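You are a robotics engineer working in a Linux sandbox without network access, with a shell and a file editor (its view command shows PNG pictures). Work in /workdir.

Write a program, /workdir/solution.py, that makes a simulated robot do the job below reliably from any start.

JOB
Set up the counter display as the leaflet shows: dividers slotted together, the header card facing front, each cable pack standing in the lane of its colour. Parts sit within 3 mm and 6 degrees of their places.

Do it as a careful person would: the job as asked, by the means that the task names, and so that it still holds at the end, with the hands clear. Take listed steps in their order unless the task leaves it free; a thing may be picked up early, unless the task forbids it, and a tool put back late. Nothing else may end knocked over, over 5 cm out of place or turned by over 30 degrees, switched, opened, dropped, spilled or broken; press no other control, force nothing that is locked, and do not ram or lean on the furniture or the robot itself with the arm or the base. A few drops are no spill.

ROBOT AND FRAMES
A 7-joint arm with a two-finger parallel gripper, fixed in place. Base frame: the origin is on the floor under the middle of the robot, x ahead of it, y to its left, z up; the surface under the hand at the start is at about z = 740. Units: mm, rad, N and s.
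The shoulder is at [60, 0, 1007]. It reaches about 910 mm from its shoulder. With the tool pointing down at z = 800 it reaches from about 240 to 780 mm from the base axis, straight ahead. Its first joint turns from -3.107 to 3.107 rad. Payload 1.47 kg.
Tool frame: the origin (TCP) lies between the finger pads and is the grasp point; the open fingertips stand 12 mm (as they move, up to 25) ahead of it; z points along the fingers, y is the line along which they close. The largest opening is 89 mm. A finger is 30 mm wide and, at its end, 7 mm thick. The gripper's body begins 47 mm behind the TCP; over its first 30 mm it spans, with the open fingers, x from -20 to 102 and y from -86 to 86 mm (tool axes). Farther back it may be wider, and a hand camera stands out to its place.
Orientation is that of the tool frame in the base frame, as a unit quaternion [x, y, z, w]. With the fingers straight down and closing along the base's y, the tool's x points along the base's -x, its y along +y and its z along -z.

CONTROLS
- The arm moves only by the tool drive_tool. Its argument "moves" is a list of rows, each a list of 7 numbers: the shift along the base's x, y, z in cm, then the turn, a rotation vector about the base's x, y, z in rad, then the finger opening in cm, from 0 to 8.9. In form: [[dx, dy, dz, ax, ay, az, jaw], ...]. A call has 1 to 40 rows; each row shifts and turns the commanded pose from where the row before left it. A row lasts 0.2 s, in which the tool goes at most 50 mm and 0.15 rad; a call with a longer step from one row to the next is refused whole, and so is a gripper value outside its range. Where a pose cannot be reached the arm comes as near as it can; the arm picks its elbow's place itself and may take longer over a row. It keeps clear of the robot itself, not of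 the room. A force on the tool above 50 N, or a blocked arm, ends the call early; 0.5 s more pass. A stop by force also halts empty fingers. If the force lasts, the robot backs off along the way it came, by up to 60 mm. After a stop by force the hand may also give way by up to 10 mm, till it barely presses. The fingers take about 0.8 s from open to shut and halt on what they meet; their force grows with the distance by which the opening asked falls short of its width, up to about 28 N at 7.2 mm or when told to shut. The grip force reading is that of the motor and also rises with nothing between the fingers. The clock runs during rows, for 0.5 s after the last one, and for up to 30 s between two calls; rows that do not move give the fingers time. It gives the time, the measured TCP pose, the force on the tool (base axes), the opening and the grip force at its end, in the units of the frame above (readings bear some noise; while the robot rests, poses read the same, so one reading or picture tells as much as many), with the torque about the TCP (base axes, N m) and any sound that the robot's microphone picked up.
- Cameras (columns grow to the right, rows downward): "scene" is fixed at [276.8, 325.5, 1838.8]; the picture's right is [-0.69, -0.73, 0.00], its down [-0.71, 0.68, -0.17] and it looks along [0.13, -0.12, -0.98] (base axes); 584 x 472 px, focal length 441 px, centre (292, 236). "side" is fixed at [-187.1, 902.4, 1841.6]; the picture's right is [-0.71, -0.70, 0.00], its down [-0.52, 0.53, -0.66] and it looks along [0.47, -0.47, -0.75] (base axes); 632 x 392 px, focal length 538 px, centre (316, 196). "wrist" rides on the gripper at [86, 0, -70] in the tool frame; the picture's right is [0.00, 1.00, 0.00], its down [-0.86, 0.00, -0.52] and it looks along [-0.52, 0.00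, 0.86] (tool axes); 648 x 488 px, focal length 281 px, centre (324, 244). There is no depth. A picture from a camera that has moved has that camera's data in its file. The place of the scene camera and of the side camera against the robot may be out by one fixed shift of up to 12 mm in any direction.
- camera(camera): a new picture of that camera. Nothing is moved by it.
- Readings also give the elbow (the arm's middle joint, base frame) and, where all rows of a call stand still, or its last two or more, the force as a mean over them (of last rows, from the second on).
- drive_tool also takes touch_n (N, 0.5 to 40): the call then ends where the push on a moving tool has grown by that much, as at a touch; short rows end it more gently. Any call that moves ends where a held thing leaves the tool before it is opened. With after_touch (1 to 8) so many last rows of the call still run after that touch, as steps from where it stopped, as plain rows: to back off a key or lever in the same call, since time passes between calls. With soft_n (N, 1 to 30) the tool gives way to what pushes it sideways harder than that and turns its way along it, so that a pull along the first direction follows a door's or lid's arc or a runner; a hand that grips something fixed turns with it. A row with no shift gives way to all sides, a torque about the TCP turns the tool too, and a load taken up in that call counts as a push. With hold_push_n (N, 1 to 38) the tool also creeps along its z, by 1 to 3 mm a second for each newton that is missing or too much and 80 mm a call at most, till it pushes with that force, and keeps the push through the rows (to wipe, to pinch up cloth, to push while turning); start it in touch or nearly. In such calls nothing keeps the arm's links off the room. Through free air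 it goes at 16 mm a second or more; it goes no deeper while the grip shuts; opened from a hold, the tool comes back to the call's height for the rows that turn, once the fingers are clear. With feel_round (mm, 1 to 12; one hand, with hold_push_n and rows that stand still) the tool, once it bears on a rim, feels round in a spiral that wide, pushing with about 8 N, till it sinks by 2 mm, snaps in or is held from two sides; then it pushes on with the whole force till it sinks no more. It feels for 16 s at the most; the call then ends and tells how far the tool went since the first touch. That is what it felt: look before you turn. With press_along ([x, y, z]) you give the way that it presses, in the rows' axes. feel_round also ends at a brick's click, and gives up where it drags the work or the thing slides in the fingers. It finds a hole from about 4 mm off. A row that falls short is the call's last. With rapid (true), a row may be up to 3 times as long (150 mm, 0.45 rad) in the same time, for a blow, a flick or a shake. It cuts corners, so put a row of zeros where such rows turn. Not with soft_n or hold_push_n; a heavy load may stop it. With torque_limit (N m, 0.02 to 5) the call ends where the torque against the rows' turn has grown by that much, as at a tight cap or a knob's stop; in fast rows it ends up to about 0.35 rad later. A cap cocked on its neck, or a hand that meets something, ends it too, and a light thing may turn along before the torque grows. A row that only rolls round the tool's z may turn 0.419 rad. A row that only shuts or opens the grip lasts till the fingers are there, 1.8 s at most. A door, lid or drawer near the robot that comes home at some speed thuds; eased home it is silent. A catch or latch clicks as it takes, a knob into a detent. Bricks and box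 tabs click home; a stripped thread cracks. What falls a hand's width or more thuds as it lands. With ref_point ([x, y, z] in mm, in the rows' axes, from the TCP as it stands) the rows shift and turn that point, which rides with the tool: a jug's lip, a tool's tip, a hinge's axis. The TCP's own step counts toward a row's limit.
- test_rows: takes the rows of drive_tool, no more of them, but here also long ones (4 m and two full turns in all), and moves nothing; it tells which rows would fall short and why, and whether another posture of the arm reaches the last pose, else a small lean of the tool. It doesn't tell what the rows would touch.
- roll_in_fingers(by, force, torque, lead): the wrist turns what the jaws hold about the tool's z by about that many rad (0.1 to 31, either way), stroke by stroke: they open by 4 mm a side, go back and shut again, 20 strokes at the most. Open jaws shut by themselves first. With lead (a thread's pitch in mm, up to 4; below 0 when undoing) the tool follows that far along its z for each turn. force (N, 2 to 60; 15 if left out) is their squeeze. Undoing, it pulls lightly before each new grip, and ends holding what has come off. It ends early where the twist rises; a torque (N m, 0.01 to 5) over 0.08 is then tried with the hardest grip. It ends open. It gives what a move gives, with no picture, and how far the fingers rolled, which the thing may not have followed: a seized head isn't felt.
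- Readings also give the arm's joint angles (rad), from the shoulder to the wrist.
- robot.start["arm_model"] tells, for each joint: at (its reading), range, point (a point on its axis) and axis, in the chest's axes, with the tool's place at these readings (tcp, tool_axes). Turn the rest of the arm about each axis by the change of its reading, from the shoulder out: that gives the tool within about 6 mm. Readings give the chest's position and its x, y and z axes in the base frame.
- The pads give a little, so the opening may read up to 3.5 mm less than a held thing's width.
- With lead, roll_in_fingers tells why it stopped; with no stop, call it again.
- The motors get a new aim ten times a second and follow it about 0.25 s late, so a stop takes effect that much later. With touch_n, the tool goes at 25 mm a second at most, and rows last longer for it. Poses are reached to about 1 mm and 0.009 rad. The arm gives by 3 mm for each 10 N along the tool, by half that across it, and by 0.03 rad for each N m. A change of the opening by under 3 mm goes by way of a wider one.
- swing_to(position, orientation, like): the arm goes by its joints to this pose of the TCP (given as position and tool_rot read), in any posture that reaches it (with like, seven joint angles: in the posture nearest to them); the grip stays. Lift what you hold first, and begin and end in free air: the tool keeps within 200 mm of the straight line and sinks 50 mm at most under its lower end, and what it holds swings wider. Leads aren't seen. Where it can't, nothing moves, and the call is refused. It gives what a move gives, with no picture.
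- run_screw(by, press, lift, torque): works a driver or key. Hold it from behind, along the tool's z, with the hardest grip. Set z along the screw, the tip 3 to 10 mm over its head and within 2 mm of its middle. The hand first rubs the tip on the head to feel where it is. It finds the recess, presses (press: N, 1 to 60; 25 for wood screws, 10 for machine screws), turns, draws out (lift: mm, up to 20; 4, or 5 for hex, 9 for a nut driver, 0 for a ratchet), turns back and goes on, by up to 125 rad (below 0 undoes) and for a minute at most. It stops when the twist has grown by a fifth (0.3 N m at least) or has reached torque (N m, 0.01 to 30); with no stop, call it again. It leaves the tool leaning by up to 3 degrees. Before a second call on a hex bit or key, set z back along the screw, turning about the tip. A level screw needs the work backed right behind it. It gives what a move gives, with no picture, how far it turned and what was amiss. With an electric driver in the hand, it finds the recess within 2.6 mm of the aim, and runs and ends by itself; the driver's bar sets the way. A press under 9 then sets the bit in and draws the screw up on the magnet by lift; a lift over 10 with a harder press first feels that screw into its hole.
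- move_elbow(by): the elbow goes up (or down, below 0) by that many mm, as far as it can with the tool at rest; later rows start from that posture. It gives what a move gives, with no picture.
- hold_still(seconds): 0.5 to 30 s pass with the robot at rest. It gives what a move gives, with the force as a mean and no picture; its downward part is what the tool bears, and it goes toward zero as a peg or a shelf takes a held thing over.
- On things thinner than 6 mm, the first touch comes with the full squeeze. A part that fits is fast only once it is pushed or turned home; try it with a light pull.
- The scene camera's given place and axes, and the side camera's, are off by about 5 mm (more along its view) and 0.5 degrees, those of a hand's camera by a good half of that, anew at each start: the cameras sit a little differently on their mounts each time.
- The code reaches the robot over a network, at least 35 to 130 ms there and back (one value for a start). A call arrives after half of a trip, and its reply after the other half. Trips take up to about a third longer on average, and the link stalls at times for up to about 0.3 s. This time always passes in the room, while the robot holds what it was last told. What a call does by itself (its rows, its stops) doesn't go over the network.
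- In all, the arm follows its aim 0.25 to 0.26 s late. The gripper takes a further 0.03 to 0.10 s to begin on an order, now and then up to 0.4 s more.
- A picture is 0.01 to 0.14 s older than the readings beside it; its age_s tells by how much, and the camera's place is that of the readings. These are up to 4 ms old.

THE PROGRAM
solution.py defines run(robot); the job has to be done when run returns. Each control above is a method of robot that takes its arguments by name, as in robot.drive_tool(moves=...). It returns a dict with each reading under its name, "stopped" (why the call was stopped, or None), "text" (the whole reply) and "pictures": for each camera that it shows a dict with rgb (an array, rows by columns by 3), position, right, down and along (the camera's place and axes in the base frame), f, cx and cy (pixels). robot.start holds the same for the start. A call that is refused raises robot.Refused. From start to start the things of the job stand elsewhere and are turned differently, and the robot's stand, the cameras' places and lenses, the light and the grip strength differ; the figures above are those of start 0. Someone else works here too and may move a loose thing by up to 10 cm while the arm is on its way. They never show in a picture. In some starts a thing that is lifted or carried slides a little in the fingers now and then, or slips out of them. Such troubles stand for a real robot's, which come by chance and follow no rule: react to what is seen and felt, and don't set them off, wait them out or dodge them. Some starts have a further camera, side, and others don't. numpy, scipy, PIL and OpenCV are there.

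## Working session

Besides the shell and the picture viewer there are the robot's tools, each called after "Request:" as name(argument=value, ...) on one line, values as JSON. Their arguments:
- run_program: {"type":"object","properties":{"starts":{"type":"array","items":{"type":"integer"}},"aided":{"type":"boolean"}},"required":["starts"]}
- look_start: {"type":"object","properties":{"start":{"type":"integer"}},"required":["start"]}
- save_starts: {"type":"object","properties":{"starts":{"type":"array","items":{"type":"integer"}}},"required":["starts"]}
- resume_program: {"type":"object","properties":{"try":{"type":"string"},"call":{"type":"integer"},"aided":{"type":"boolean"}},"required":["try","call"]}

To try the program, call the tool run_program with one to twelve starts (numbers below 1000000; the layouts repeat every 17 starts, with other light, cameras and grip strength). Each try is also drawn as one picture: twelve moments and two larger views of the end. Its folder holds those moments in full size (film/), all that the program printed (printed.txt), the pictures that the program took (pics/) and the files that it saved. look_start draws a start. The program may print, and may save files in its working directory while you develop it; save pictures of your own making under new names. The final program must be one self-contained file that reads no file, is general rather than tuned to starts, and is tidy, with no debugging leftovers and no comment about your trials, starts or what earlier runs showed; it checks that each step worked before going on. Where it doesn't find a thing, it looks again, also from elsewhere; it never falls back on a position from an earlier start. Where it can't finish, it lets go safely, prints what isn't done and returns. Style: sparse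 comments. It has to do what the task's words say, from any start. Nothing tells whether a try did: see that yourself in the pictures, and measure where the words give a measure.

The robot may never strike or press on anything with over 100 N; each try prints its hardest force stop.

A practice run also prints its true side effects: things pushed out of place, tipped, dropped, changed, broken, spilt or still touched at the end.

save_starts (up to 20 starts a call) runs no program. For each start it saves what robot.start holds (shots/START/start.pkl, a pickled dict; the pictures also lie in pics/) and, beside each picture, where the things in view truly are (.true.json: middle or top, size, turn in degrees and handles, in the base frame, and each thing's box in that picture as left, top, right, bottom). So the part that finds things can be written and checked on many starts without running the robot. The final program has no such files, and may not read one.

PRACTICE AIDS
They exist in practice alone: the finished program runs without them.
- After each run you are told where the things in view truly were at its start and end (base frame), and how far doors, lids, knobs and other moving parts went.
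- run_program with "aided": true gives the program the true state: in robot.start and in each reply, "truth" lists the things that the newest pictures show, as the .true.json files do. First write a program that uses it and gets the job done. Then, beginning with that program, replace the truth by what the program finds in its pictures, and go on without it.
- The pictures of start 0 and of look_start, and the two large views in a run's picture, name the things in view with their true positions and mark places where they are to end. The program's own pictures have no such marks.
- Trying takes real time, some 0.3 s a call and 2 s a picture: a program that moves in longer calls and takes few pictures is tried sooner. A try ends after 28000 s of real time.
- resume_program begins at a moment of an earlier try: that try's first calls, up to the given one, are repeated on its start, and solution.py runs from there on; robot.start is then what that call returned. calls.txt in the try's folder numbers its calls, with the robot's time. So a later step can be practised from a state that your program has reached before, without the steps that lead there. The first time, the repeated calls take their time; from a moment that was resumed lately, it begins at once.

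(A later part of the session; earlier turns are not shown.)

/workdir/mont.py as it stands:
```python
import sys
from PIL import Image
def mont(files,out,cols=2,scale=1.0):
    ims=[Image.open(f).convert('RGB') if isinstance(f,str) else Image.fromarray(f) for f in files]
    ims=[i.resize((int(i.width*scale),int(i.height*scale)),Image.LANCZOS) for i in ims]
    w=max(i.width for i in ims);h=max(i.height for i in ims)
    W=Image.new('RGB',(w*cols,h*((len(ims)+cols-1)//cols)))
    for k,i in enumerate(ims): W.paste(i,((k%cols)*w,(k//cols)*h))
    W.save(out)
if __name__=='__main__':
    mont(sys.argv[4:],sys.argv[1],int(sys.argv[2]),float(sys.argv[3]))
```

```bash
cd /workdir && cat dev/p6_job.py dev/z_debug.py
```

```text
# The job.

NEEDED = [*((PACK, colour, 2) for colour in COLOURS), (CARD, "green", 1), (LONG, "white", 1), (SHORT, "white", 3)]
SWEEPS = [(540, 90, range(-50, 101, 25)), (370, -90, range(85, -66, -25)),
          (440, 90, range(-62, 114, 25)), (620, -90, range(113, -63, -25))]
LOOKOUT, HOVER, ENTERED, SEATED = 965.0, 72.0, 32.0, 20.0
FEELERS = [(0, 0), (0, 0), (0, 0), (1.2, 0), (-1.2, 0), (0, 1.2), (0, -1.2), (2.2, 0), (-2.2, 0), (0, 0)]


class Job:
    def __init__(self, robot):
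        self.robot, self.arm = robot, Arm(robot)
        self.lens = Lens(robot.start["pictures"]["wrist"], self.arm.pose)
        self.stand, self.things, self.steps = None, [], []
        self.held = self.hold = self.origin = None

    @property
    def places(self):
        return [place for step in self.steps for place in step]

    def look(self):
        picture = self.robot.camera(camera="wrist")["pictures"]["wrist"]
        if self.held:
            self.held.pose = self.arm.pose @ self.hold
        return View(picture, self.arm.pose, self.arm.opening, self.lens)

    def look_from(self, pose):
        self.arm.go(within_reach(pose))
        return self.look()

    def sweep(self, r, turn, angles):
        return [self.look_from(self.lens.aimed(polar(r, a, TABLE), a + rad(turn), rad(25), 460)) for a in rad(angles)]

    def look_around(self, target, headings, height=LOOKOUT):
        level = self.lens.aimed(target, 0, 0, 1)[2, 3]
        distance = (height - level) / self.lens.mount[2, 2]
        headings = sorted(headings, key=lambda heading: wrap(azimuth(target) - heading))
        return [self.look_from(self.lens.aimed(target, heading, 0, distance)) for heading in headings]

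    def take_stock(self):
        """Sweeps the table till the stand and all parts are found."""
        views = []
        for sweep in SWEEPS:
            views += self.sweep(*sweep)
            if not self.stand:
                self.lens.set_balance(views)
                self.find_stand(views)
            if self.stand and sweep is not SWEEPS[0] and self.find_parts(views):
                return
        raise Trouble("not all parts were found" if self.stand else "the stand was not found")

    def find_stand(self, views):
        """The stand is the dark box with four coloured labels; it also serves to calibrate the camera."""
        for _, stand in search(views, STAND, "dark", [], 3):
            close = self.look_around(stand.middle, stand.front + rad([0, 90, 180, 270]))
            poses = [fit_from(close, stand, [], ON_TABLE, [pose])[0] for pose in (stand.pose, stand.pose @ HALF_TURN)]
            stand.pose = max(poses, key=lambda pose: read_labels(close, pose)[1])
            lanes, clearness = read_labels(close, stand.pose)
            if clearness > 0.1:
                stand.riders = [Thing(LABEL, colour, stand.pose @ frame((x, FRONT, 0))) for x, colour in zip(LANES, lanes)]
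                calibrate(self.lens, close + views, stand)
                self.stand, self.things, self.steps = stand, [stand, *stand.riders], steps(lanes)
                return

    def find_parts(self, views):
        """Adds the parts that are not known yet; tells whether all are now."""
        complete = True
        for kind, paint, count in NEEDED:
            missing = count - sum((t.kind, t.paint) == (kind, paint) for t in self.things)
            if missing:
                others = [t for t in self.things if t.kind not in (RACK, HOLDER, LABEL)]
                found = [thing for score, thing in search(views, kind, paint, others) if score > 0.16][:missing]
                self.things += found + [Thing(RESTS[kind], "wood", t.pose) for t in found if kind in RESTS]
                complete &= len(found) == missing
        return complete

    def follow_stand(self, views):
        pose, share = fit(views, self.stand, self.things, ON_TABLE)
        if share < 0.15:
            raise Trouble("the stand is not where it was")
        self.stand.move(pose)

    def approach(self, plan):
        """Measures the part from close by, with the hand above it."""
        part = plan.part
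        side = -part.pose[:3, 1]
        if part.kind is not CARD and side @ outward(part.pose) > 0:
            side = -side
        aside = {PACK: 0, CARD: 60}.get(part.kind, 40)
        self.arm.jaw = OPEN
        view = self.look_from(shifted(part.pose @ plan.grip.tool, 80 * UP + aside * side))
        pose, share = fit([view], part, self.things, (4, 4, 0.3, 0.01 if part.kind.foot else 0, 0, 0.06))
        if share < 0.3:
            raise Trouble(f"the {part} is not where it was")
        part.pose = pose

    def grasp(self, plan):
        arm, part = self.arm, plan.part
        goal = part.pose @ plan.grip.tool
        arm.jaw = plan.grip.jaw
        arm.glide(shifted(goal, 70 * UP), shifted(goal, 40 * UP), step=15)
        if not arm.line(goal, step=5, touch_n=4):
            raise Trouble(f"the hand met something on its way to the {part}")
        arm.trim(goal, [(0, 0, 25)], 0.8)
        width = 40 if part.kind is PACK else 3
        arm.grip(max(width - 12, 0))
        if not 0.5 * width < arm.opening < width + 2:
            arm.grip(plan.grip.jaw)
            raise Trouble(f"the {part} was not gripped")
        off = twist(inv(arm.pose) @ goal) * (1, 0, 1, 0, 1, part.kind is PACK)
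        self.held, self.hold, self.origin = part, frame(off[:3], off[3:]) @ inv(plan.grip.tool), arm.pose
        self.stand.riders = [rider for rider in self.stand.riders if rider is not part]

    def release(self):
        self.held.pose = self.arm.pose @ self.hold
        self.arm.grip(46 if self.held.kind is PACK else 10)
        self.held = None
        self.arm.glide(shifted(self.arm.aim, 30 * UP), step=8)
        self.arm.rise()

    def take_aim(self, plan):
        """Sees how the part hangs and where the stand is; gives the tool pose that seats the part."""
        view, part = self.look(), plan.part
        if part.kind is PACK:
            starts = [shifted(part.pose, -slid * UP) for slid in (0, 5, 10, 15)]
            pose, share = fit_from([view], part, [], (0.7, 2, 4, 0.05, 0.01, 0.03), starts)
            if share > 0.3:
                part.pose, self.hold = pose, inv(self.arm.pose) @ pose
        elif part.kind is not CARD:
            # A held divider lies in the tool's middle plane, so any offset seen is the camera's.
            pose, share = fit([view], part, self.things, (0, 0.5, 0, 0, 0, 0), (4, 2, 2))
            if share > 0.5:
                self.lens.mount = shifted(self.lens.mount, (part.pose - pose)[:3, 3] @ self.arm.pose[:3, :3])
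        self.follow_stand([view])
        return self.stand.pose @ plan.seat @ inv(self.hold)

    def insert(self, plan):
        arm, kind = self.arm, plan.part.kind
        half, early = kind.size[0] / 2, release_height(kind, plan.grip)
        stride, force, torque = (20, 3, 1) if kind is PACK else (2.5, 4, 0.2)
        arm.glide(shifted(arm.aim, 30 * UP), step=8)
        arm.rise()
        arm.swing(way_up(self.stand.pose @ plan.seat @ inv(self.hold))[1])
        goal = self.take_aim(plan)
        arm.glide(way_up(goal)[0], shifted(goal, HOVER * UP))
        along = 0.0
        for across, turn in FEELERS:
            goal = self.take_aim(plan) @ self.hold @ upright(along, across, 0, turn / half) @ inv(self.hold)
            arm.trim(shifted(goal, HOVER * UP), apply(self.hold, [(-half, 0, 0), (half, 0, 0)]), 0.5)
            if arm.feel_down(shifted(goal, ENTERED * UP), stride, force, torque):
                arm.line(shifted(arm.aim, ((early or -4) - ENTERED) * UP), step=1.2, touch_n=5)
            if (arm.pose - goal)[2, 3] < max(early + 2.5, SEATED):
                return
            along += 0.8 * np.clip(arm.torque @ (goal @ self.hold)[:3, 1] / 0.15, -1, 1)
            arm.glide(shifted(arm.aim, (HOVER - (arm.pose - goal)[2, 3]) * UP), step=8)
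        raise Trouble(f"the {plan.part} does not go in")

    def draw_nearer(self):
        """Slides a divider that is too far for a balanced grip along its groove."""
        way = self.held.pose[:3, 0] * -np.sign(self.held.pose[:3, 0] @ outward(self.held.pose))
        self.arm.line(shifted(self.arm.aim, 55 * way + 2 * UP), step=5, touch_n=8)
        self.arm.glide(shifted(self.arm.aim, -1.5 * UP))

    def bring(self, places):
        astray = [place for place in places if place.part]
        taken = [place.part for place in self.places]
        parts = [t for t in self.things if t not in taken and any((t.kind, t.paint) == (p.kind, p.paint) for p in places)]
        plan = choose(astray[:1] or places, [astray[0].part] if astray else parts, self.stand, self.things)
        self.approach(plan)
        self.grasp(plan)
        if not plan.grip.balanced and not astray:
            self.draw_nearer()
            self.release()
            return
        self.insert(plan)
        self.release()
        plan.part.pose = self.stand.pose @ plan.seat
        plan.place.part, plan.place.filled = plan.part, True
        self.stand.riders.append(plan.part)

    def inspect(self, places):
        """Looks at the parts in these places and reopens those that are off."""
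        dividers = places[0].paint == "white"
        headings = self.stand.front + rad([-40, 140 if dividers else 40])
        self.arm.jaw = OPEN
        views = self.look_around(self.stand.middle + 35 * UP, headings, LOOKOUT + 15)
        self.follow_stand(views)
        for place in places:
            part = place.part
            starts = [shifted(part.pose, high * UP) for high in (0, 10, 20, 30)]
            part.pose, share = fit_from(views, part, self.things, (2, 2, 3, 0 if dividers else 0.03, 0.03, 0.03), starts)
            off, turned = place.miss(self.stand, part.pose)
            place.filled = share > 0.2 and off < 2.7 and turned < rad(5)

    def put_back(self):
        arm = self.arm
        arm.go(shifted(self.origin, 45 * UP))
        arm.trim(shifted(self.origin, 45 * UP), [(0, 0, 50)], 0.5)
        arm.feel_down(self.origin, 5, 4, 0.3)
        self.release()

    def withdraw(self):
        """Sets down what the hand holds and lifts it clear."""
        if self.held and self.arm.opening > self.arm.jaw + 1.5:
            self.put_back()
        self.held = None
        if self.arm.jaw < 10:
            self.arm.grip(10)
        self.arm.rise()

    def fill(self, places):
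        for _ in range(6):
            try:
                while empty := [place for place in places if not place.filled]:
                    self.bring(empty)
                self.inspect(places)
                if all(place.filled for place in places):
                    return
            except Trouble as why:
                print(f"Trying again: {why}.")
                self.withdraw()
        raise Trouble("a step would not work")


def run(robot):
    job = Job(robot)
    try:
        job.take_stock()
        for places in job.steps:
            job.fill(places)
    except Trouble as why:
        print(f"Stopped: {why}.")
    undone = [place.name for place in job.places if not place.filled] if job.steps else ["everything"]
    print(f"Not done: {'; '.join(undone)}." if undone else "The display is set up.")


import pickle, time, traceback
np.set_printoptions(precision=1, suppress=True, linewidth=200)
TR = []; LOG = []; ST = {}
def tr(*x): TR.append(f"{len(LOG)} " + ' '.join(f'{v:.2f}' if isinstance(v, float) else str(v) for v in x))
SN = {}
def snap():
    i = ST.pop('snap', 0)
    if i:
        j = ST['job']; rep = LOG[i - 1][2]
        SN[i] = dict(pic=rep['pictures']['wrist'], truth=rep.get('truth'), pose=j.arm.pose, opening=j.arm.opening, mount=j.lens.mount, given=j.lens.given, balance=j.lens.balance, things=[(t.kind.name, t.paint, t.pose.copy(), t is j.held) for t in j.things])
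class Rec:
    def __init__(s, r): s.r, s.start, s.Refused = r, r.start, r.Refused
    def __getattr__(s, n):
        def f(**k):
            snap()
            try: rep = getattr(s.r, n)(**k)
            except s.r.Refused as e: LOG.append((n, k, str(e))); tr('REFUSED', str(e)[:200]); raise
            LOG.append((n, k, rep))
            if n == 'camera': ST['snap'] = len(LOG)
            if rep.get('stopped'): tr('   stop:', rep['stopped'][8:60], np.array(rep['contact_force']))
            return rep
        return f
def deg6(T): t = twist(T); return np.concatenate([t[:3], np.degrees(t[3:])])
def spy(owner, name, say):
    old = owner[name] if isinstance(owner, dict) else getattr(owner, name)
    def new(*a, **k):
        ST['d'] = ST.get('d', 0) + (name in ('fit_from', 'search'))
        try: r = old(*a, **k)
        finally: ST['d'] -= name in ('fit_from', 'search')
        if not ST['d']: say(r, *a, **k)
        return r
    if isinstance(owner, dict): owner[name] = new
    else: setattr(owner, name, new)
def _fit(r, views, thing, *a, **k): tr('  fit', thing, float(r[1]), deg6(inv(thing.pose) @ r[0]))
def _loc(a, goal):
    j = ST['job']; return deg6(inv(goal @ j.hold) @ a.pose @ j.hold) if j.held else deg6(inv(goal) @ a.pose)
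G = globals()
spy(G, 'fit', _fit); spy(G, 'fit_from', _fit)
spy(G, 'search', lambda r, v, kind, paint, *a: tr('search', kind.name, paint, [(round(float(s), 2), *t.middle[:2].round().astype(int).tolist()) for s, t in r]))
spy(G, 'calibrate', lambda r, lens, v, st: tr('calib', lens.mount[:3, 3], st.pose[:3, 3], 'labels', read_labels(v[:4], st.pose)[1]))
spy(G, 'choose', lambda p, *a: tr('PLAN', p.place.name, p.part.middle[:2].round(), 'tilt', round(np.degrees(np.arccos(-p.grip.tool[2, 2]))), p.grip.jaw, p.grip.balanced))
spy(Arm, 'trim', lambda r, a, goal, *x: tr('  trim', _loc(a, goal)))
spy(Arm, 'feel_down', lambda r, a, goal, *x: tr('  down' if r else '  CATCH', _loc(a, goal), a.force, (a.torque * 100).round()))
spy(Job, 'insert', lambda r, j, p: tr('  seated', deg6(inv(j.stand.pose @ p.seat) @ j.arm.pose @ j.hold), 'w', j.arm.opening))
spy(Job, 'inspect', lambda r, j, pl: [tr('INSPECT', p.name, p.filled, deg6(inv(j.stand.pose @ p.seat) @ p.part.pose)[:3], p.miss(j.stand, p.part.pose) * (1, 57.3)) for p in pl if p.part])
spy(Job, '__init__', lambda r, j, *a: ST.update(job=j))
_print = print
def print(*a): tr('PRINT', *a); _print(*a)
_run = run
def run(robot):
    t0 = time.time()
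    try: _run(Rec(robot))
    except BaseException: print(traceback.format_exc()[-700:])
    tr('time', time.time() - t0, time.process_time())
    open('trace.txt', 'w').write('\n'.join(TR) + '\n')
    snap(); pickle.dump((dict(robot.start), LOG, SN), open('rec.pkl', 'wb'))
```

Request:
run_program(starts=[34,37,23,28,44,49,33,19], aided=true)

```text
start 34: the program ran to its end; ended at 529 s after 336 calls; force stops 0; side effects: none; picture: runs/013_start34/film.png
truly, at the start (base frame, mm): display stand middle [491.0, 270.0, 769.0], turned -85.0 degrees; long divider middle [510.0, 580.0, 770.0], turned -90.0 degrees; short divider middle [460.0, 640.0, 770.0], turned -90.0 degrees; short divider middle [460.0, 520.0, 770.0], turned -90.0 degrees; short divider middle [560.0, 580.0, 770.0], turned -90.0 degrees; header card middle [579.0, 0.0, 831.0], turned -90.0 degrees; red cable pack middle [317.0, 21.0, 791.0], turned -164.0 degrees; red cable pack middle [353.0, -83.0, 791.0], turned -96.0 degrees; yellow cable pack middle [404.0, 91.0, 791.0], turned -85.0 degrees; yellow cable pack middle [511.0, -161.0, 791.0], turned -63.0 degrees; blue cable pack middle [429.0, -54.0, 791.0], turned -71.0 degrees; blue cable pack middle [330.0, 174.0, 791.0], turned -80.0 degrees; orange cable pack middle [511.0, 29.0, 791.0], turned -105.0 degrees; orange cable pack middle [283.0, 93.0, 791.0], turned -98.0 degrees
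truly, at the end (base frame, mm): display stand middle [495.0, 271.0, 769.0], turned -84.0 degrees; long divider middle [492.0, 270.0, 770.0], turned -84.0 degrees; short divider middle [491.0, 270.0, 770.0], turned -174.0 degrees; short divider middle [486.0, 331.0, 770.0], turned -174.0 degrees; short divider middle [497.0, 211.0, 770.0], turned -174.0 degrees; header card middle [539.0, 275.0, 831.0], turned -84.0 degrees; red cable pack middle [504.0, 363.0, 795.0], turned -85.0 degrees; red cable pack middle [353.0, -83.0, 791.0], turned -96.0 degrees; yellow cable pack middle [404.0, 91.0, 791.0], turned -85.0 degrees; yellow cable pack middle [511.0, -161.0, 791.0], turned -63.0 degrees; blue cable pack middle [515.0, 244.0, 795.0], turned -81.0 degrees; blue cable pack middle [330.0, 174.0, 791.0], turned -80.0 degrees; orange cable pack middle [511.0, 29.0, 791.0], turned -105.0 degrees; orange cable pack middle [323.0, 111.0, 791.0], turned -98.0 degrees
Trying again: the arm did not get there (the held thing left the tool; the commanded pose is now the measured one).
Trying again: the orange cable pack is not where it was.
Trying again: the orange cable pack is not where it was.
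Trying again: the orange cable pack is not where it was.
Trying again: the orange cable pack is not where it was.
Trying again: the orange cable pack is not where it was.
Stopped: a step would not work.
Not done: yellow pack, back row; orange pack, back row; red pack, front row; yellow pack, front row; blue pack, front row; orange pack, front row.

start 37: the program ran to its end; ended at 255 s after 133 calls; force stops 0; side effects: none; picture: runs/013_start37/film.png
truly, at the start (base frame, mm): display stand middle [220.0, 467.0, 769.0], turned -47.0 degrees; long divider middle [57.0, 735.0, 770.0], turned -45.0 degrees; short divider middle [-21.0, 742.0, 770.0], turned -45.0 degrees; short divider middle [64.0, 658.0, 770.0], turned -45.0 degrees; short divider middle [92.0, 771.0, 770.0], turned -45.0 degrees; header card middle [515.0, 374.0, 831.0], turned -45.0 degrees; red cable pack middle [389.0, 274.0, 791.0], turned -42.0 degrees; red cable pack middle [317.0, 184.0, 791.0], turned -54.0 degrees; yellow cable pack middle [224.0, 290.0, 791.0], turned -50.0 degrees; yellow cable pack middle [458.0, 121.0, 791.0], turned -47.0 degrees; blue cable pack middle [399.0, 67.0, 791.0], turned -27.0 degrees; blue cable pack middle [396.0, 401.0, 791.0], turned -56.0 degrees; orange cable pack middle [467.0, 255.0, 791.0], turned -58.0 degrees; orange cable pack middle [343.0, 235.0, 791.0], turned -56.0 degrees
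truly, at the end (base frame, mm): display stand middle [220.0, 468.0, 769.0], turned -47.0 degrees; long divider middle [217.0, 466.0, 770.0], turned -47.0 degrees; short divider middle [-21.0, 742.0, 770.0], turned -45.0 degrees; short divider middle [85.0, 689.0, 767.0], turned -44.0 degrees; short divider middle [92.0, 771.0, 770.0], turned -45.0 degrees; header card middle [515.0, 374.0, 831.0], turned -45.0 degrees; red cable pack middle [389.0, 274.0, 791.0], turned -42.0 degrees; red cable pack middle [317.0, 184.0, 791.0], turned -54.0 degrees; yellow cable pack middle [224.0, 290.0, 791.0], turned -50.0 degrees; yellow cable pack middle [458.0, 121.0, 791.0], turned -47.0 degrees; blue cable pack middle [399.0, 67.0, 791.0], turned -27.0 degrees; blue cable pack middle [396.0, 401.0, 791.0], turned -56.0 degrees; orange cable pack middle [467.0, 255.0, 791.0], turned -58.0 degrees; orange cable pack middle [343.0, 235.0, 791.0], turned -56.0 degrees; leaflet middle [323.0, 845.0, 873.0], turned -65.0 degrees
Trying again: the arm did not get there (stopped in row 8: the held thing left the tool; the commanded pose is now the measured one).
Trying again: the short divider is not where it was.
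Trying again: the short divider is not where it was.
Trying again: the short divider is not where it was.
Trying again: the short divider is not where it was.
Trying again: the short divider is not where it was.
Stopped: a step would not work.
Not done: short divider at 0 mm; short divider at -60 mm; short divider at 60 mm; header card; red pack, back row; yellow pack, back row; blue pack, back row; orange pack, back row; red pack, front row; yellow pack, front row; blue pack, front row; orange pack, front row.

start 23: the program ran to its end; ended at 54 s after 37 calls; force stops 0; side effects: none; picture: runs/013_start23/film.png
truly, at the start (base frame, mm): display stand middle [314.0, 501.0, 769.0], turned -27.0 degrees; long divider middle [163.0, 771.0, 770.0], turned -45.0 degrees; short divider middle [85.0, 778.0, 770.0], turned -45.0 degrees; short divider middle [170.0, 693.0, 770.0], turned -45.0 degrees; short divider middle [198.0, 806.0, 770.0], turned -45.0 degrees; header card middle [622.0, 409.0, 831.0], turned -45.0 degrees; red cable pack middle [431.0, 346.0, 791.0], turned -55.0 degrees; red cable pack middle [510.0, 278.0, 791.0], turned -29.0 degrees; yellow cable pack middle [293.0, 339.0, 791.0], turned -39.0 degrees; yellow cable pack middle [583.0, 239.0, 791.0], turned -38.0 degrees; blue cable pack middle [575.0, 148.0, 791.0], turned -133.0 degrees; blue cable pack middle [525.0, 415.0, 791.0], turned -72.0 degrees; orange cable pack middle [595.0, 308.0, 791.0], turned -40.0 degrees; orange cable pack middle [422.0, 251.0, 791.0], turned -26.0 degrees
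truly, at the end (base frame, mm): display stand middle [314.0, 501.0, 769.0], turned -27.0 degrees; long divider middle [163.0, 771.0, 770.0], turned -45.0 degrees; short divider middle [85.0, 778.0, 770.0], turned -45.0 degrees; short divider middle [170.0, 693.0, 770.0], turned -45.0 degrees; short divider middle [198.0, 806.0, 770.0], turned -45.0 degrees; header card middle [622.0, 409.0, 831.0], turned -45.0 degrees; red cable pack middle [431.0, 346.0, 791.0], turned -55.0 degrees; red cable pack middle [510.0, 278.0, 791.0], turned -29.0 degrees; yellow cable pack middle [293.0, 339.0, 791.0], turned -39.0 degrees; yellow cable pack middle [583.0, 239.0, 791.0], turned -38.0 degrees; blue cable pack middle [575.0, 148.0, 791.0], turned -133.0 degrees; blue cable pack middle [525.0, 415.0, 791.0], turned -72.0 degrees; orange cable pack middle [595.0, 308.0, 791.0], turned -40.0 degrees; orange cable pack middle [422.0, 251.0, 791.0], turned -26.0 degrees
Stopped: the arm did not get there (out of reach).
Not done: everything.

start 28: the program ran to its end; ended at 1006 s after 565 calls; force stops 0; side effects: none; picture: runs/013_start28/film.png
truly, at the start (base frame, mm): display stand middle [542.0, 288.0, 769.0], turned -118.0 degrees; long divider middle [610.0, 580.0, 770.0], turned -90.0 degrees; short divider middle [560.0, 640.0, 770.0], turned -90.0 degrees; short divider middle [560.0, 520.0, 770.0], turned -90.0 degrees; short divider middle [660.0, 580.0, 770.0], turned -90.0 degrees; header card middle [679.0, 0.0, 831.0], turned -90.0 degrees; red cable pack middle [554.0, 36.0, 791.0], turned -101.0 degrees; red cable pack middle [483.0, -54.0, 791.0], turned -83.0 degrees; yellow cable pack middle [472.0, 103.0, 791.0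], turned -77.0 degrees; yellow cable pack middle [554.0, -108.0, 791.0], turned -96.0 degrees; blue cable pack middle [456.0, -122.0, 791.0], turned -73.0 degrees; blue cable pack middle [558.0, 99.0, 791.0], turned 6.0 degrees; orange cable pack middle [620.0, 39.0, 791.0], turned -85.0 degrees; orange cable pack middle [497.0, 21.0, 791.0], turned -76.0 degrees
truly, at the end (base frame, mm): display stand middle [546.0, 285.0, 769.0], turned -118.0 degrees; long divider middle [543.0, 286.0, 770.0], turned -118.0 degrees; short divider middle [571.0, 339.0, 770.0], turned 152.0 degrees; short divider middle [514.0, 234.0, 770.0], turned 152.0 degrees; short divider middle [543.0, 286.0, 770.0], turned 152.0 degrees; header card middle [585.0, 264.0, 831.0], turned -118.0 degrees; red cable pack middle [566.0, 377.0, 795.0], turned -118.0 degrees; red cable pack middle [604.0, 355.0, 795.0], turned -118.0 degrees; yellow cable pack middle [537.0, 325.0, 795.0], turned -119.0 degrees; yellow cable pack middle [575.0, 303.0, 795.0], turned -117.0 degrees; blue cable pack middle [509.0, 271.0, 795.0], turned -117.0 degrees; blue cable pack middle [548.0, 252.0, 795.0], turned -117.0 degrees; orange cable pack middle [481.0, 218.0, 795.0], turned -118.0 degrees; orange cable pack middle [520.0, 197.0, 795.0], turned -118.0 degrees; leaflet middle [923.0, 373.0, 873.0], turned -90.0 degrees
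The display is set up.

start 44: the program ran to its end; ended at 627 s after 380 calls; force stops 0; side effects: none; picture: runs/013_start44/film.png
truly, at the start (base frame, mm): display stand middle [310.0, 370.0, 769.0], turned -145.0 degrees; long divider middle [127.0, 665.0, 770.0], turned -45.0 degrees; short divider middle [50.0, 672.0, 770.0], turned -45.0 degrees; short divider middle [134.0, 587.0, 770.0], turned -45.0 degrees; short divider middle [163.0, 700.0, 770.0], turned -45.0 degrees; header card middle [586.0, 303.0, 831.0], turned -45.0 degrees; red cable pack middle [500.0, 279.0, 791.0], turned -43.0 degrees; red cable pack middle [420.0, 73.0, 791.0], turned -73.0 degrees; yellow cable pack middle [355.0, 227.0, 791.0], turned -74.0 degrees; yellow cable pack middle [575.0, 111.0, 791.0], turned -54.0 degrees; blue cable pack middle [542.0, 31.0, 791.0], turned -139.0 degrees; blue cable pack middle [410.0, 284.0, 791.0], turned -28.0 degrees; orange cable pack middle [550.0, 196.0, 791.0], turned -96.0 degrees; orange cable pack middle [437.0, 191.0, 791.0], turned -38.0 degrees
truly, at the end (base frame, mm): display stand middle [311.0, 370.0, 769.0], turned -145.0 degrees; long divider middle [309.0, 374.0, 770.0], turned -145.0 degrees; short divider middle [259.0, 339.0, 770.0], turned -55.0 degrees; short divider middle [308.0, 374.0, 770.0], turned -55.0 degrees; short divider middle [357.0, 409.0, 770.0], turned -55.0 degrees; header card middle [336.0, 335.0, 831.0], turned -145.0 degrees; red cable pack middle [395.0, 409.0, 795.0], turned -142.0 degrees; red cable pack middle [420.0, 73.0, 791.0], turned -73.0 degrees; yellow cable pack middle [320.0, 411.0, 795.0], turned -143.0 degrees; yellow cable pack middle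 [346.0, 374.0, 795.0], turned -142.0 degrees; blue cable pack middle [297.0, 338.0, 795.0], turned -144.0 degrees; blue cable pack middle [410.0, 284.0, 791.0], turned -28.0 degrees; orange cable pack middle [248.0, 304.0, 795.0], turned -144.0 degrees; orange cable pack middle [331.0, 198.0, 764.0], turned 169.0 degrees
Trying again: the arm did not get there (the held thing left the tool; the commanded pose is now the measured one).
Trying again: the orange cable pack is not where it was.
Trying again: the orange cable pack is not where it was.
Trying again: the orange cable pack is not where it was.
Trying again: the orange cable pack is not where it was.
Trying again: the orange cable pack is not where it was.
Stopped: a step would not work.
Not done: red pack, front row; blue pack, front row; orange pack, front row.

start 49: the program ran to its end; ended at 1196 s after 697 calls; force stops 0; side effects: none; picture: runs/013_start49/film.png
truly, at the start (base frame, mm): display stand middle [275.0, 475.0, 769.0], turned -75.0 degrees; long divider middle [127.0, 735.0, 770.0], turned -45.0 degrees; short divider middle [50.0, 742.0, 770.0], turned -45.0 degrees; short divider middle [134.0, 658.0, 770.0], turned -45.0 degrees; short divider middle [163.0, 771.0, 770.0], turned -45.0 degrees; header card middle [586.0, 374.0, 831.0], turned -45.0 degrees; red cable pack middle [467.0, 267.0, 791.0], turned -36.0 degrees; red cable pack middle [430.0, 159.0, 791.0], turned -36.0 degrees; yellow cable pack middle [371.0, 299.0, 791.0], turned -39.0 degrees; yellow cable pack middle [554.0, 242.0, 791.0], turned -102.0 degrees; blue cable pack middle [533.0, 85.0, 791.0], turned -62.0 degrees; blue cable pack middle [400.0, 354.0, 791.0], turned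 -44.0 degrees; orange cable pack middle [507.0, 358.0, 791.0], turned 140.0 degrees; orange cable pack middle [359.0, 190.0, 791.0], turned -49.0 degrees
truly, at the end (base frame, mm): display stand middle [278.0, 478.0, 769.0], turned -75.0 degrees; long divider middle [274.0, 478.0, 770.0], turned -75.0 degrees; short divider middle [274.0, 477.0, 770.0], turned -165.0 degrees; short divider middle [289.0, 419.0, 770.0], turned -165.0 degrees; short divider middle [259.0, 535.0, 770.0], turned -166.0 degrees; header card middle [320.0, 490.0, 831.0], turned -76.0 degrees; red cable pack middle [229.0, 558.0, 795.0], turned -73.0 degrees; red cable pack middle [271.0, 569.0, 795.0], turned -78.0 degrees; yellow cable pack middle [245.0, 502.0, 795.0], turned -74.0 degrees; yellow cable pack middle [287.0, 511.0, 795.0], turned -78.0 degrees; blue cable pack middle [303.0, 454.0, 795.0], turned -75.0 degrees; blue cable pack middle [260.0, 443.0, 795.0], turned 105.0 degrees; orange cable pack middle [318.0, 396.0, 795.0], turned 106.0 degrees; orange cable pack middle [275.0, 385.0, 795.0], turned -74.0 degrees; leaflet middle [432.0, 793.0, 873.0], turned -52.0 degrees
Stopped: a step would not work.
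Not done: red pack, front row; orange pack, front row.

start 33: the program ran to its end; ended at 896 s after 518 calls; force stops 0; side effects: none; picture: runs/013_start33/film.png
truly, at the start (base frame, mm): display stand middle [321.0, 513.0, 769.0], turned -56.0 degrees; long divider middle [127.0, 735.0, 770.0], turned -45.0 degrees; short divider middle [50.0, 742.0, 770.0], turned -45.0 degrees; short divider middle [134.0, 658.0, 770.0], turned -45.0 degrees; short divider middle [163.0, 771.0, 770.0], turned -45.0 degrees; header card middle [586.0, 374.0, 831.0], turned -45.0 degrees; red cable pack middle [541.0, 316.0, 791.0], turned -43.0 degrees; red cable pack middle [406.0, 254.0, 791.0], turned 162.0 degrees; yellow cable pack middle [279.0, 288.0, 791.0], turned -58.0 degrees; yellow cable pack middle [573.0, 176.0, 791.0], turned -49.0 degrees; blue cable pack middle [520.0, 108.0, 791.0], turned -34.0 degrees; blue cable pack middle [425.0, 359.0, 791.0], turned -158.0 degrees; orange cable pack middle [608.0, 264.0, 791.0], turned 89.0 degrees; orange cable pack middle [334.0, 212.0, 791.0], turned -51.0 degrees; leaflet middle [378.0, 735.0, 873.0], turned -46.0 degrees
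truly, at the end (base frame, mm): display stand middle [328.0, 516.0, 769.0], turned -56.0 degrees; long divider middle [324.0, 514.0, 770.0], turned -56.0 degrees; short divider middle [325.0, 514.0, 770.0], turned -145.0 degrees; short divider middle [358.0, 464.0, 770.0], turned -146.0 degrees; short divider middle [291.0, 563.0, 770.0], turned -146.0 degrees; header card middle [365.0, 540.0, 831.0], turned -56.0 degrees; red cable pack middle [541.0, 316.0, 791.0], turned -43.0 degrees; red cable pack middle [291.0, 600.0, 795.0], turned 121.0 degrees; yellow cable pack middle [279.0, 288.0, 791.0], turned -58.0 degrees; yellow cable pack middle [325.0, 551.0, 795.0], turned -56.0 degrees; blue cable pack middle [520.0, 108.0, 791.0], turned -34.0 degrees; blue cable pack middle [358.0, 502.0, 795.0], turned 125.0 degrees; orange cable pack middle [393.0, 451.0, 795.0], turned 126.0 degrees; orange cable pack middle [334.0, 212.0, 791.0], turned -51.0 degrees; leaflet middle [378.0, 735.0, 873.0], turned -46.0 degrees
Stopped: a step would not work.
Not done: red pack, back row; red pack, front row; yellow pack, front row; blue pack, front row; orange pack, front row.

start 19: the program ran to its end; ended at 1380 s after 809 calls; force stops 0; side effects: none; picture: runs/013_start19/film.png
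truly, at the start (base frame, mm): display stand middle [444.0, 258.0, 769.0], turned -97.0 degrees; long divider middle [510.0, 530.0, 770.0], turned -90.0 degrees; short divider middle [460.0, 590.0, 770.0], turned -90.0 degrees; short divider middle [460.0, 470.0, 770.0], turned -90.0 degrees; short divider middle [560.0, 530.0, 770.0], turned -90.0 degrees; header card middle [579.0, -50.0, 831.0], turned -90.0 degrees; red cable pack middle [447.0, -12.0, 791.0], turned -97.0 degrees; red cable pack middle [364.0, -17.0, 791.0], turned -44.0 degrees; yellow cable pack middle [406.0, 59.0, 791.0], turned -79.0 degrees; yellow cable pack middle [467.0, -122.0, 791.0], turned -75.0 degrees; blue cable pack middle [307.0, -187.0, 791.0], turned -51.0 degrees; blue cable pack middle [483.0, 88.0, 791.0], turned -86.0 degrees; orange cable pack middle [505.0, -30.0, 791.0], turned -89.0 degrees; orange cable pack middle [294.0, -32.0, 791.0], turned -72.0 degrees
truly, at the end (base frame, mm): display stand middle [447.0, 258.0, 769.0], turned -97.0 degrees; long divider middle [443.0, 258.0, 770.0], turned -97.0 degrees; short divider middle [436.0, 199.0, 770.0], turned 173.0 degrees; short divider middle [442.0, 259.0, 770.0], turned 173.0 degrees; short divider middle [450.0, 318.0, 770.0], turned 173.0 degrees; header card middle [492.0, 253.0, 831.0], turned -97.0 degrees; red cable pack middle [430.0, 352.0, 795.0], turned -96.0 degrees; red cable pack middle [474.0, 345.0, 795.0], turned -98.0 degrees; yellow cable pack middle [424.0, 291.0, 795.0], turned -95.0 degrees; yellow cable pack middle [468.0, 285.0, 795.0], turned -96.0 degrees; blue cable pack middle [461.0, 227.0, 795.0], turned -96.0 degrees; blue cable pack middle [418.0, 231.0, 795.0], turned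 84.0 degrees; orange cable pack middle [411.0, 172.0, 795.0], turned -97.0 degrees; orange cable pack middle [455.0, 167.0, 795.0], turned -94.0 degrees
Stopped: a step would not work.
Not done: red pack, front row; yellow pack, front row; orange pack, front row.
```

```bash
cd /workdir; for s in 49 33 19; do echo == $s; grep -E "INSPECT.*pack|CATCH|PRINT|stop:" runs/013_start$s/trace.txt | cut -c1-150 | head -50; done
```

```text
== 49
77    stop: in row 30: the force on the tool changed by as much  [0.  0.1 0. ]
241    stop: in row 30: the force on the tool changed by as much  [0.2 0.6 0.6]
353 INSPECT red pack, back row True [-0.1 -0.3 -1.1] [1.3 2.6]
353 INSPECT yellow pack, back row True [ 0.7 -2.3 -0.9] [1.8 2.6]
353 INSPECT blue pack, back row True [ 0.8 -1.6 -0.4] [1.1 1. ]
353 INSPECT orange pack, back row True [-1. -2. -0.] [1.4 1.3]
394    stop: in row 30: the force on the tool changed by as much  [-0.4 -0.7  1.1]
454 INSPECT red pack, front row False [ 0.4 -4.5 -2.4] [3.8 3.9]
454 INSPECT yellow pack, front row False [-0.1 -1.4 -2.7] [2.9 1.9]
454 INSPECT blue pack, front row True [ 0.4 -0.7 -2.5] [2.5 0.6]
454 INSPECT orange pack, front row False [ 0.5 -3.8 -2.9] [3.8 1.5]
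533 INSPECT red pack, front row False [ 0.3 -3.4 -0.8] [2.8 2.9]
533 INSPECT yellow pack, front row True [-0.6 -1.3 -1.1] [1.5 2.9]
533 INSPECT blue pack, front row True [ 0.2 -1.3 -1. ] [1.5 0.8]
533 INSPECT orange pack, front row True [-0.2 -3.6 -1.1] [1.9 3.1]
565 INSPECT red pack, front row False [ 0.1 -4.4 -3.1] [4.3 4.4]
565 INSPECT yellow pack, front row True [-0.6 -0.7 -2.5] [2.6 2.4]
565 INSPECT blue pack, front row True [ 0.6 -0.6 -2.5] [2.6 0.8]
565 INSPECT orange pack, front row False [ 1.1 -3.1 -2.7] [3.  2.4]
617 INSPECT red pack, front row False [ 0.9 -3.3 -2.5] [3.4 1.3]
617 INSPECT yellow pack, front row True [-1.  -1.3 -1.3] [1.7 3. ]
617 INSPECT blue pack, front row True [-0.1 -1.  -1.4] [1.8 0.5]
617 INSPECT orange pack, front row False [ 0.6 -3.6 -1.8] [3.1 1.6]
670 INSPECT red pack, front row False [-0.1 -5.2 -2.2] [4.  3.7]
670 INSPECT yellow pack, front row True [-1.  -1.1 -1.9] [2.1 1.9]
670 INSPECT blue pack, front row True [ 0.6 -1.  -1.9] [2.1 0.7]
670 INSPECT orange pack, front row True [ 0.2 -3.1 -2. ] [2.6 2. ]
697 INSPECT red pack, front row False [ 0.3 -2.9 -2.6] [3.4 2.2]
697 INSPECT yellow pack, front row True [-1.1 -1.3 -1.3] [1.7 2.1]
697 INSPECT blue pack, front row True [ 0.4 -1.1 -1.4] [1.7 0.9]
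697 INSPECT orange pack, front row False [-0.2 -3.2 -2. ] [2.7 2. ]
697 PRINT Stopped: a step would not work.
697 PRINT Not done: red pack, front row; orange pack, front row.
== 33
81    stop: in row 30: the force on the tool changed by as much  [-0.5 -0.7  0.5]
189   CATCH [ 0.4  0.4  8.3  0.3 -0.2 -0.2] [-1.3 -0.9  4.3] [ 5. -6.  1.]
258    stop: in row 30: the force on the tool changed by as much  [-0.4  0.5  1.2]
366 INSPECT red pack, back row False [-0.3 -3.1 -2.5] [3.2 2.3]
366 INSPECT yellow pack, back row True [-0.8 -1.6 -0.8] [1.6 0.8]
366 INSPECT blue pack, back row True [-0.3 -1.3 -1. ] [1.6 1.4]
366 INSPECT orange pack, back row True [ 0.4 -0.2 -0.7] [0.8 2. ]
397 INSPECT red pack, back row False [-0.1 -3.5 -2. ] [2.9 2.8]
397 INSPECT yellow pack, back row True [-0.7 -2.  -1. ] [1.8 1.2]
397 INSPECT blue pack, back row True [-0.7 -1.2 -0.8] [1.6 1.3]
397 INSPECT orange pack, back row True [-1.2  0.2 -1.4] [1.7 2.1]
425 INSPECT red pack, back row False [-0.1 -3.6 -1.9] [2.9 1.8]
425 INSPECT yellow pack, back row True [ 0.2 -2.4 -0.7] [1.6 1.6]
425 INSPECT blue pack, back row True [-0.7 -1.  -0.8] [1.5 1.1]
425 INSPECT orange pack, back row True [-2.   0.3 -1.5] [1.9 2.4]
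457 INSPECT red pack, back row False [-0.9 -5.  -1.1] [3.8 4.3]
457 INSPECT yellow pack, back row True [-0.2 -2.2 -0.8] [1.8 1.3]
457 INSPECT blue pack, back row True [-1.  -0.4 -0.9] [1.6 0.8]
457 INSPECT orange pack, back row True [-2.4  0.2 -1.4] [1.9 2.6]
489 INSPECT red pack, back row False [-0.5 -4.4 -1.8] [3.3 2.6]
489 INSPECT yellow pack, back row True [-1.2 -1.7 -0.4] [1.8 0.7]
489 INSPECT blue pack, back row True [-0.8 -0.4 -1.1] [1.6 0.8]
489 INSPECT orange pack, back row True [-2.4  0.2 -1.6] [2.  2.6]
518 INSPECT red pack, back row False [-0.7 -3.8 -2.2] [3.1 3. ]
518 INSPECT yellow pack, back row True [-1.1 -1.8 -0.1] [1.8 0.7]
518 INSPECT blue pack, back row True [-0.8 -0.6 -1. ] [1.6 0.9]
518 INSPECT orange pack, back row True [-1.3  0.5 -1.5] [1.8 1.7]
518 PRINT Stopped: a step would not work.
518 PRINT Not done: red pack, back row; red pack, front row; yellow pack, front row; blue pack, front row; orange pack, front row.
== 19
75    stop: in row 29: the force on the tool changed by as much  [0.  0.5 0.6]
183   CATCH [ 0.9  1.4  5.3  0.3 -0.4 -0. ] [-2.8 -1.9  7.3] [-12. -18.  -6.]
245    stop: in row 30: the force on the tool changed by as much  [-0.1  0.5 -0.2]
346 INSPECT red pack, back row False [ 1.5 -4.6 -1.9] [4.  2.1]
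346 INSPECT yellow pack, back row True [ 1.3 -2.9 -1.8] [2.4 2.1]
346 INSPECT blue pack, back row True [ 0.1 -1.5 -1.6] [1.8 0.6]
346 INSPECT orange pack, back row True [-0.  -0.9 -1.7] [1.8 2.6]
374 INSPECT red pack, back row False [-0.3 -4.  -1.9] [3.3 3.1]
374 INSPECT yellow pack, back row True [ 0.4 -1.6 -1.2] [1.6 1.1]
374 INSPECT blue pack, back row True [ 0.2 -2.2 -1.8] [2.1 1.2]
374 INSPECT orange pack, back row True [-0.2 -0.8 -1.5] [1.6 2.8]
402 INSPECT red pack, back row False [-0.6 -2.8 -2.2] [2.8 2.7]
402 INSPECT yellow pack, back row True [ 1.1 -1.5 -1.7] [1.9 1.4]
402 INSPECT blue pack, back row True [ 0.7 -1.7 -1.7] [2.  1.1]
402 INSPECT orange pack, back row True [ 0.  -1.2 -1.4] [1.5 3. ]
434 INSPECT red pack, back row True [-0.1 -2.8 -2. ] [2.6 3.2]
434 INSPECT yellow pack, back row True [ 1.4 -2.2 -1.6] [2.  1.9]
434 INSPECT blue pack, back row True [ 0.6 -2.  -2. ] [2.3 1.2]
434 INSPECT orange pack, back row True [-0.3 -1.  -1.6] [1.7 2.7]
481    stop: in row 30: the force on the tool changed by as much  [ 0.9  0.7 -0.4]
531 INSPECT red pack, front row False [ 0.4 -4.4 -3.3] [4.9 2.5]
531 INSPECT yellow pack, front row False [-1.4 -1.1 -2.5] [3.  3.4]
531 INSPECT blue pack, front row True [ 0.2 -0.6 -2.5] [2.5 1.9]
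531 INSPECT orange pack, front row False [-0.4 -3.3 -2.5] [3.  2.6]
605 INSPECT red pack, front row False [ 0.2 -3.3 -3.6] [4.6 1.2]
605 INSPECT yellow pack, front row True [-0.2 -1.  -2.3] [2.6 4. ]
605 INSPECT blue pack, front row True [ 0.2 -0.6 -2. ] [2.  2.3]
605 INSPECT orange pack, front row True [-0.8 -2.8 -2.1] [2.5 3.4]
634 INSPECT red pack, front row False [-1.3 -1.5 -3.8] [4.1 0.7]
634 INSPECT yellow pack, front row False [-0.3 -1.4 -2.8] [3. 4.]
634 INSPECT blue pack, front row True [ 0.5 -0.6 -2.6] [2.6 2.4]
634 INSPECT orange pack, front row True [-0.9 -3.2 -1.9] [2.4 3.8]
684 INSPECT red pack, front row False [-0.8 -2.6 -3.6] [4.1 2.3]
684 INSPECT yellow pack, front row False [-1.3 -3.  -2.8] [3.8 0.8]
684 INSPECT blue pack, front row True [ 0.8 -0.7 -2.4] [2.5 0.5]
684 INSPECT orange pack, front row False [-1.  -3.2 -2.6] [3.3 2.6]
758 INSPECT red pack, front row False [-0.4 -2.  -3.2] [3.3 1.2]
758 INSPECT yellow pack, front row False [-1.  -1.6 -2.6] [3.1 2.2]
758 INSPECT blue pack, front row True [ 0.4 -0.6 -2.4] [2.4 0.7]
758 INSPECT orange pack, front row True [-0.8 -2.5 -2.2] [2.6 1.7]
809 INSPECT red pack, front row False [-0.8 -3.3 -3.5] [4.3 1.4]
809 INSPECT yellow pack, front row False [-0.5 -2.1 -3. ] [3.3 1.9]
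809 INSPECT blue pack, front row True [ 0.5 -0.7 -2.5] [2.5 0.6]
809 INSPECT orange pack, front row False [-0.7 -2.6 -2.5] [2.8 1.9]
809 PRINT Stopped: a step would not work.
809 PRINT Not done: red pack, front row; yellow pack, front row; orange pack, front row.
```

```bash
cd /workdir && cat dev/load.py dev/replay.py dev/held.py; ls runs/013_start28 runs/013_start28/film; python -c "
import json;d=json.load(open('shots/0/pics/000_wrist.true.json')) if 0 else None
" ; ls shots | head -30; ls start0 start0/pics
```

```text
import pickle,glob,sys,time; sys.path.insert(0,'/workdir')
from mont import mont
for _f in sorted(glob.glob('/workdir/dev/p[1-9]_*.py')): exec(compile(open(_f).read(),_f,'exec'))
np.set_printoptions(precision=2,suppress=True,linewidth=200)
KINDS={'display stand':(STAND,'dark'),'long divider':(LONG,'white'),'short divider':(SHORT,'white'),'header card':(CARD,'green'),**{c+' cable pack':(PACK,c) for c in COLOURS}}
def true_thing(t):
    k,p=KINDS[t['name']]; return Thing(k,p,upright(*t['centre'][:2],t['foot_top_z'][0],rad(t['yaw'])))
def draw(view,things,others=None,reach=2,sc=1):
    im=cv2.resize((255*np.clip(view.raw*view.lens.balance/255,0,1)**.8).astype(np.uint8),None,fx=sc,fy=sc,interpolation=cv2.INTER_CUBIC)
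    for t in things:
        _,uv,_=outline(view,t,t.pose,others or things,reach)
        for q in uv: cv2.circle(im,tuple(((q+.5)*sc-.5).round().astype(int)),0,(255,0,255),-1)
        for q in match(view,t,t.pose,others or things,reach).uv: cv2.circle(im,tuple(((q+.5)*sc-.5).round().astype(int)),0,(0,255,0),-1)
    return im
def boot(log,mode=0):
    if mode:
        P=[frame(l['pic']['position'],Rotation.from_matrix(np.transpose([l['pic'][n] for n in ('right','down','along')])).as_rotvec()) for l in log]
        x=np.linalg.lstsq(np.vstack([np.hstack([l['pose'][:3,:3],np.eye(3)]) for l in log]),np.hstack([p[:3,3]-l['pose'][:3,3] for p,l in zip(P,log)]),rcond=None)[0]
        M=frame(x[:3],np.mean([turn_of(inv(l['pose'])@p) for p,l in zip(P,log)],0))
        log=[dict(l,pose=between(l['pose'],shifted(p,-x[3:])@inv(M),mode)) for p,l in zip(P,log)]
    lens=Lens(log[0]['pic'],log[0]['pose']); V=[View(l['pic'],l['pose'],l['opening'],lens) for l in log]
    S=[v for v,l in zip(V,log) if l['tag']=='survey']; C=[v for v,l in zip(V,log) if l['tag']=='stand']; lens.set_balance(S)
    R=search(S,STAND,'dark',[],3); st=R[0][1]
    L=[read_labels(C,st.pose@upright(0,0,0,t))[1] for t in (0,np.pi)]; k=int(np.argmax(L)); st.pose=st.pose@upright(0,0,0,k*np.pi)
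    st.riders=[Thing(LABEL,c,st.pose@frame((x,-49.75,0))) for x,c in zip(LANES,COLOURS)]
    calibrate(lens,C+S,st); [v.refresh() for v in V]
    return lens,V,S,C,st,R,L,k
"""replay(dir, upto): runs the try's own solution.py on its recorded replies; SN[call] = snapshots after each stand/part fit"""
import pickle,sys,os,copy,glob; sys.path.insert(0,'/workdir')
from mont import mont
def record(d): return pickle.load(open(glob.glob(f'/workdir/runs/{d}')[0]+'/rec.pkl','rb'))
def replay(d): return record(d)[2]
def deg6(T): t = twist(T); return np.concatenate([t[:3], np.degrees(t[3:])])
exec(open('/workdir/dev/load.py').read())
BY={k.name:k for k in globals().copy().values() if isinstance(k,Kind)}
def state(s):
    lens=Lens(s['pic'],s['pose']); lens.mount,lens.given,lens.balance=s['mount'],s['given'],s['balance']
    return View(s['pic'],s['pose'],s['opening'],lens),[Thing(BY[k],p,T) for k,p,T,h in s['things']]
def show(SN,calls,cols=2,sc=1,out='/tmp/a.png',reach=2):
    ims=[]
    for c in calls:
        v,th=state(SN[c]); ims.append(draw(v,[t for t in th if t.paint!='wood'],th,reach,sc))
    mont(ims,out,cols,1)
def near(SN,c): return max(k for k in SN if k<=c)
def crops(items,cols=2,out='/tmp/a.png',size=(320,250),sc=2):
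    """items: (dir, call, (x,y))"""
    ims=[]; last=None
    for d,c,(x,y) in items:
        if d!=last: SN=replay(d); last=d
        v,th=state(SN[near(SN,c)]); im=draw(v,[t for t in th if t.paint!='wood'],th,2,sc); ims.append(im[int(sc*y):int(sc*(y+size[1])),int(sc*x):int(sc*(x+size[0]))])
    mont(ims,out,cols,1)
exec(open('/workdir/dev/replay.py').read())
import sys
for d in sys.argv[1:]:
    SN=replay(d); print(d)
    for c,s in SN.items():
        h=[t for t in s['things'] if t[3]]
        if h:
            k,p,T,_=h[0]; th=Thing(BY[k],p,T); c0=[t for t in s['truth'] if t['name']==str(th)]
            if c0:
                t=min(c0,key=lambda t:np.linalg.norm(t['centre']-th.middle)); print(c,str(th)[:5],(apply(inv(T),t['centre'])-(0,0,th.kind.size[2]/2)).round(1),t['tilt'],end=' | ')
    print()
runs/013_start28:
calls.txt
film
film.png
pics
printed.txt
rec.pkl
solution.py
trace.txt

runs/013_start28/film:
00_0s.png
01_41s.png
02_100s.png
03_140s.png
04_175s.png
05_249s.png
06_315s.png
07_435s.png
08_545s.png
09_748s.png
10_882s.png
11_1006s.png
0
1
10
11
12
13
14
15
16
2
3
4
5
6
7
8
9
start0:
pics

start0/pics:
000_scene.json
000_scene.png
000_side.json
000_side.png
000_wrist.json
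000_wrist.png
```

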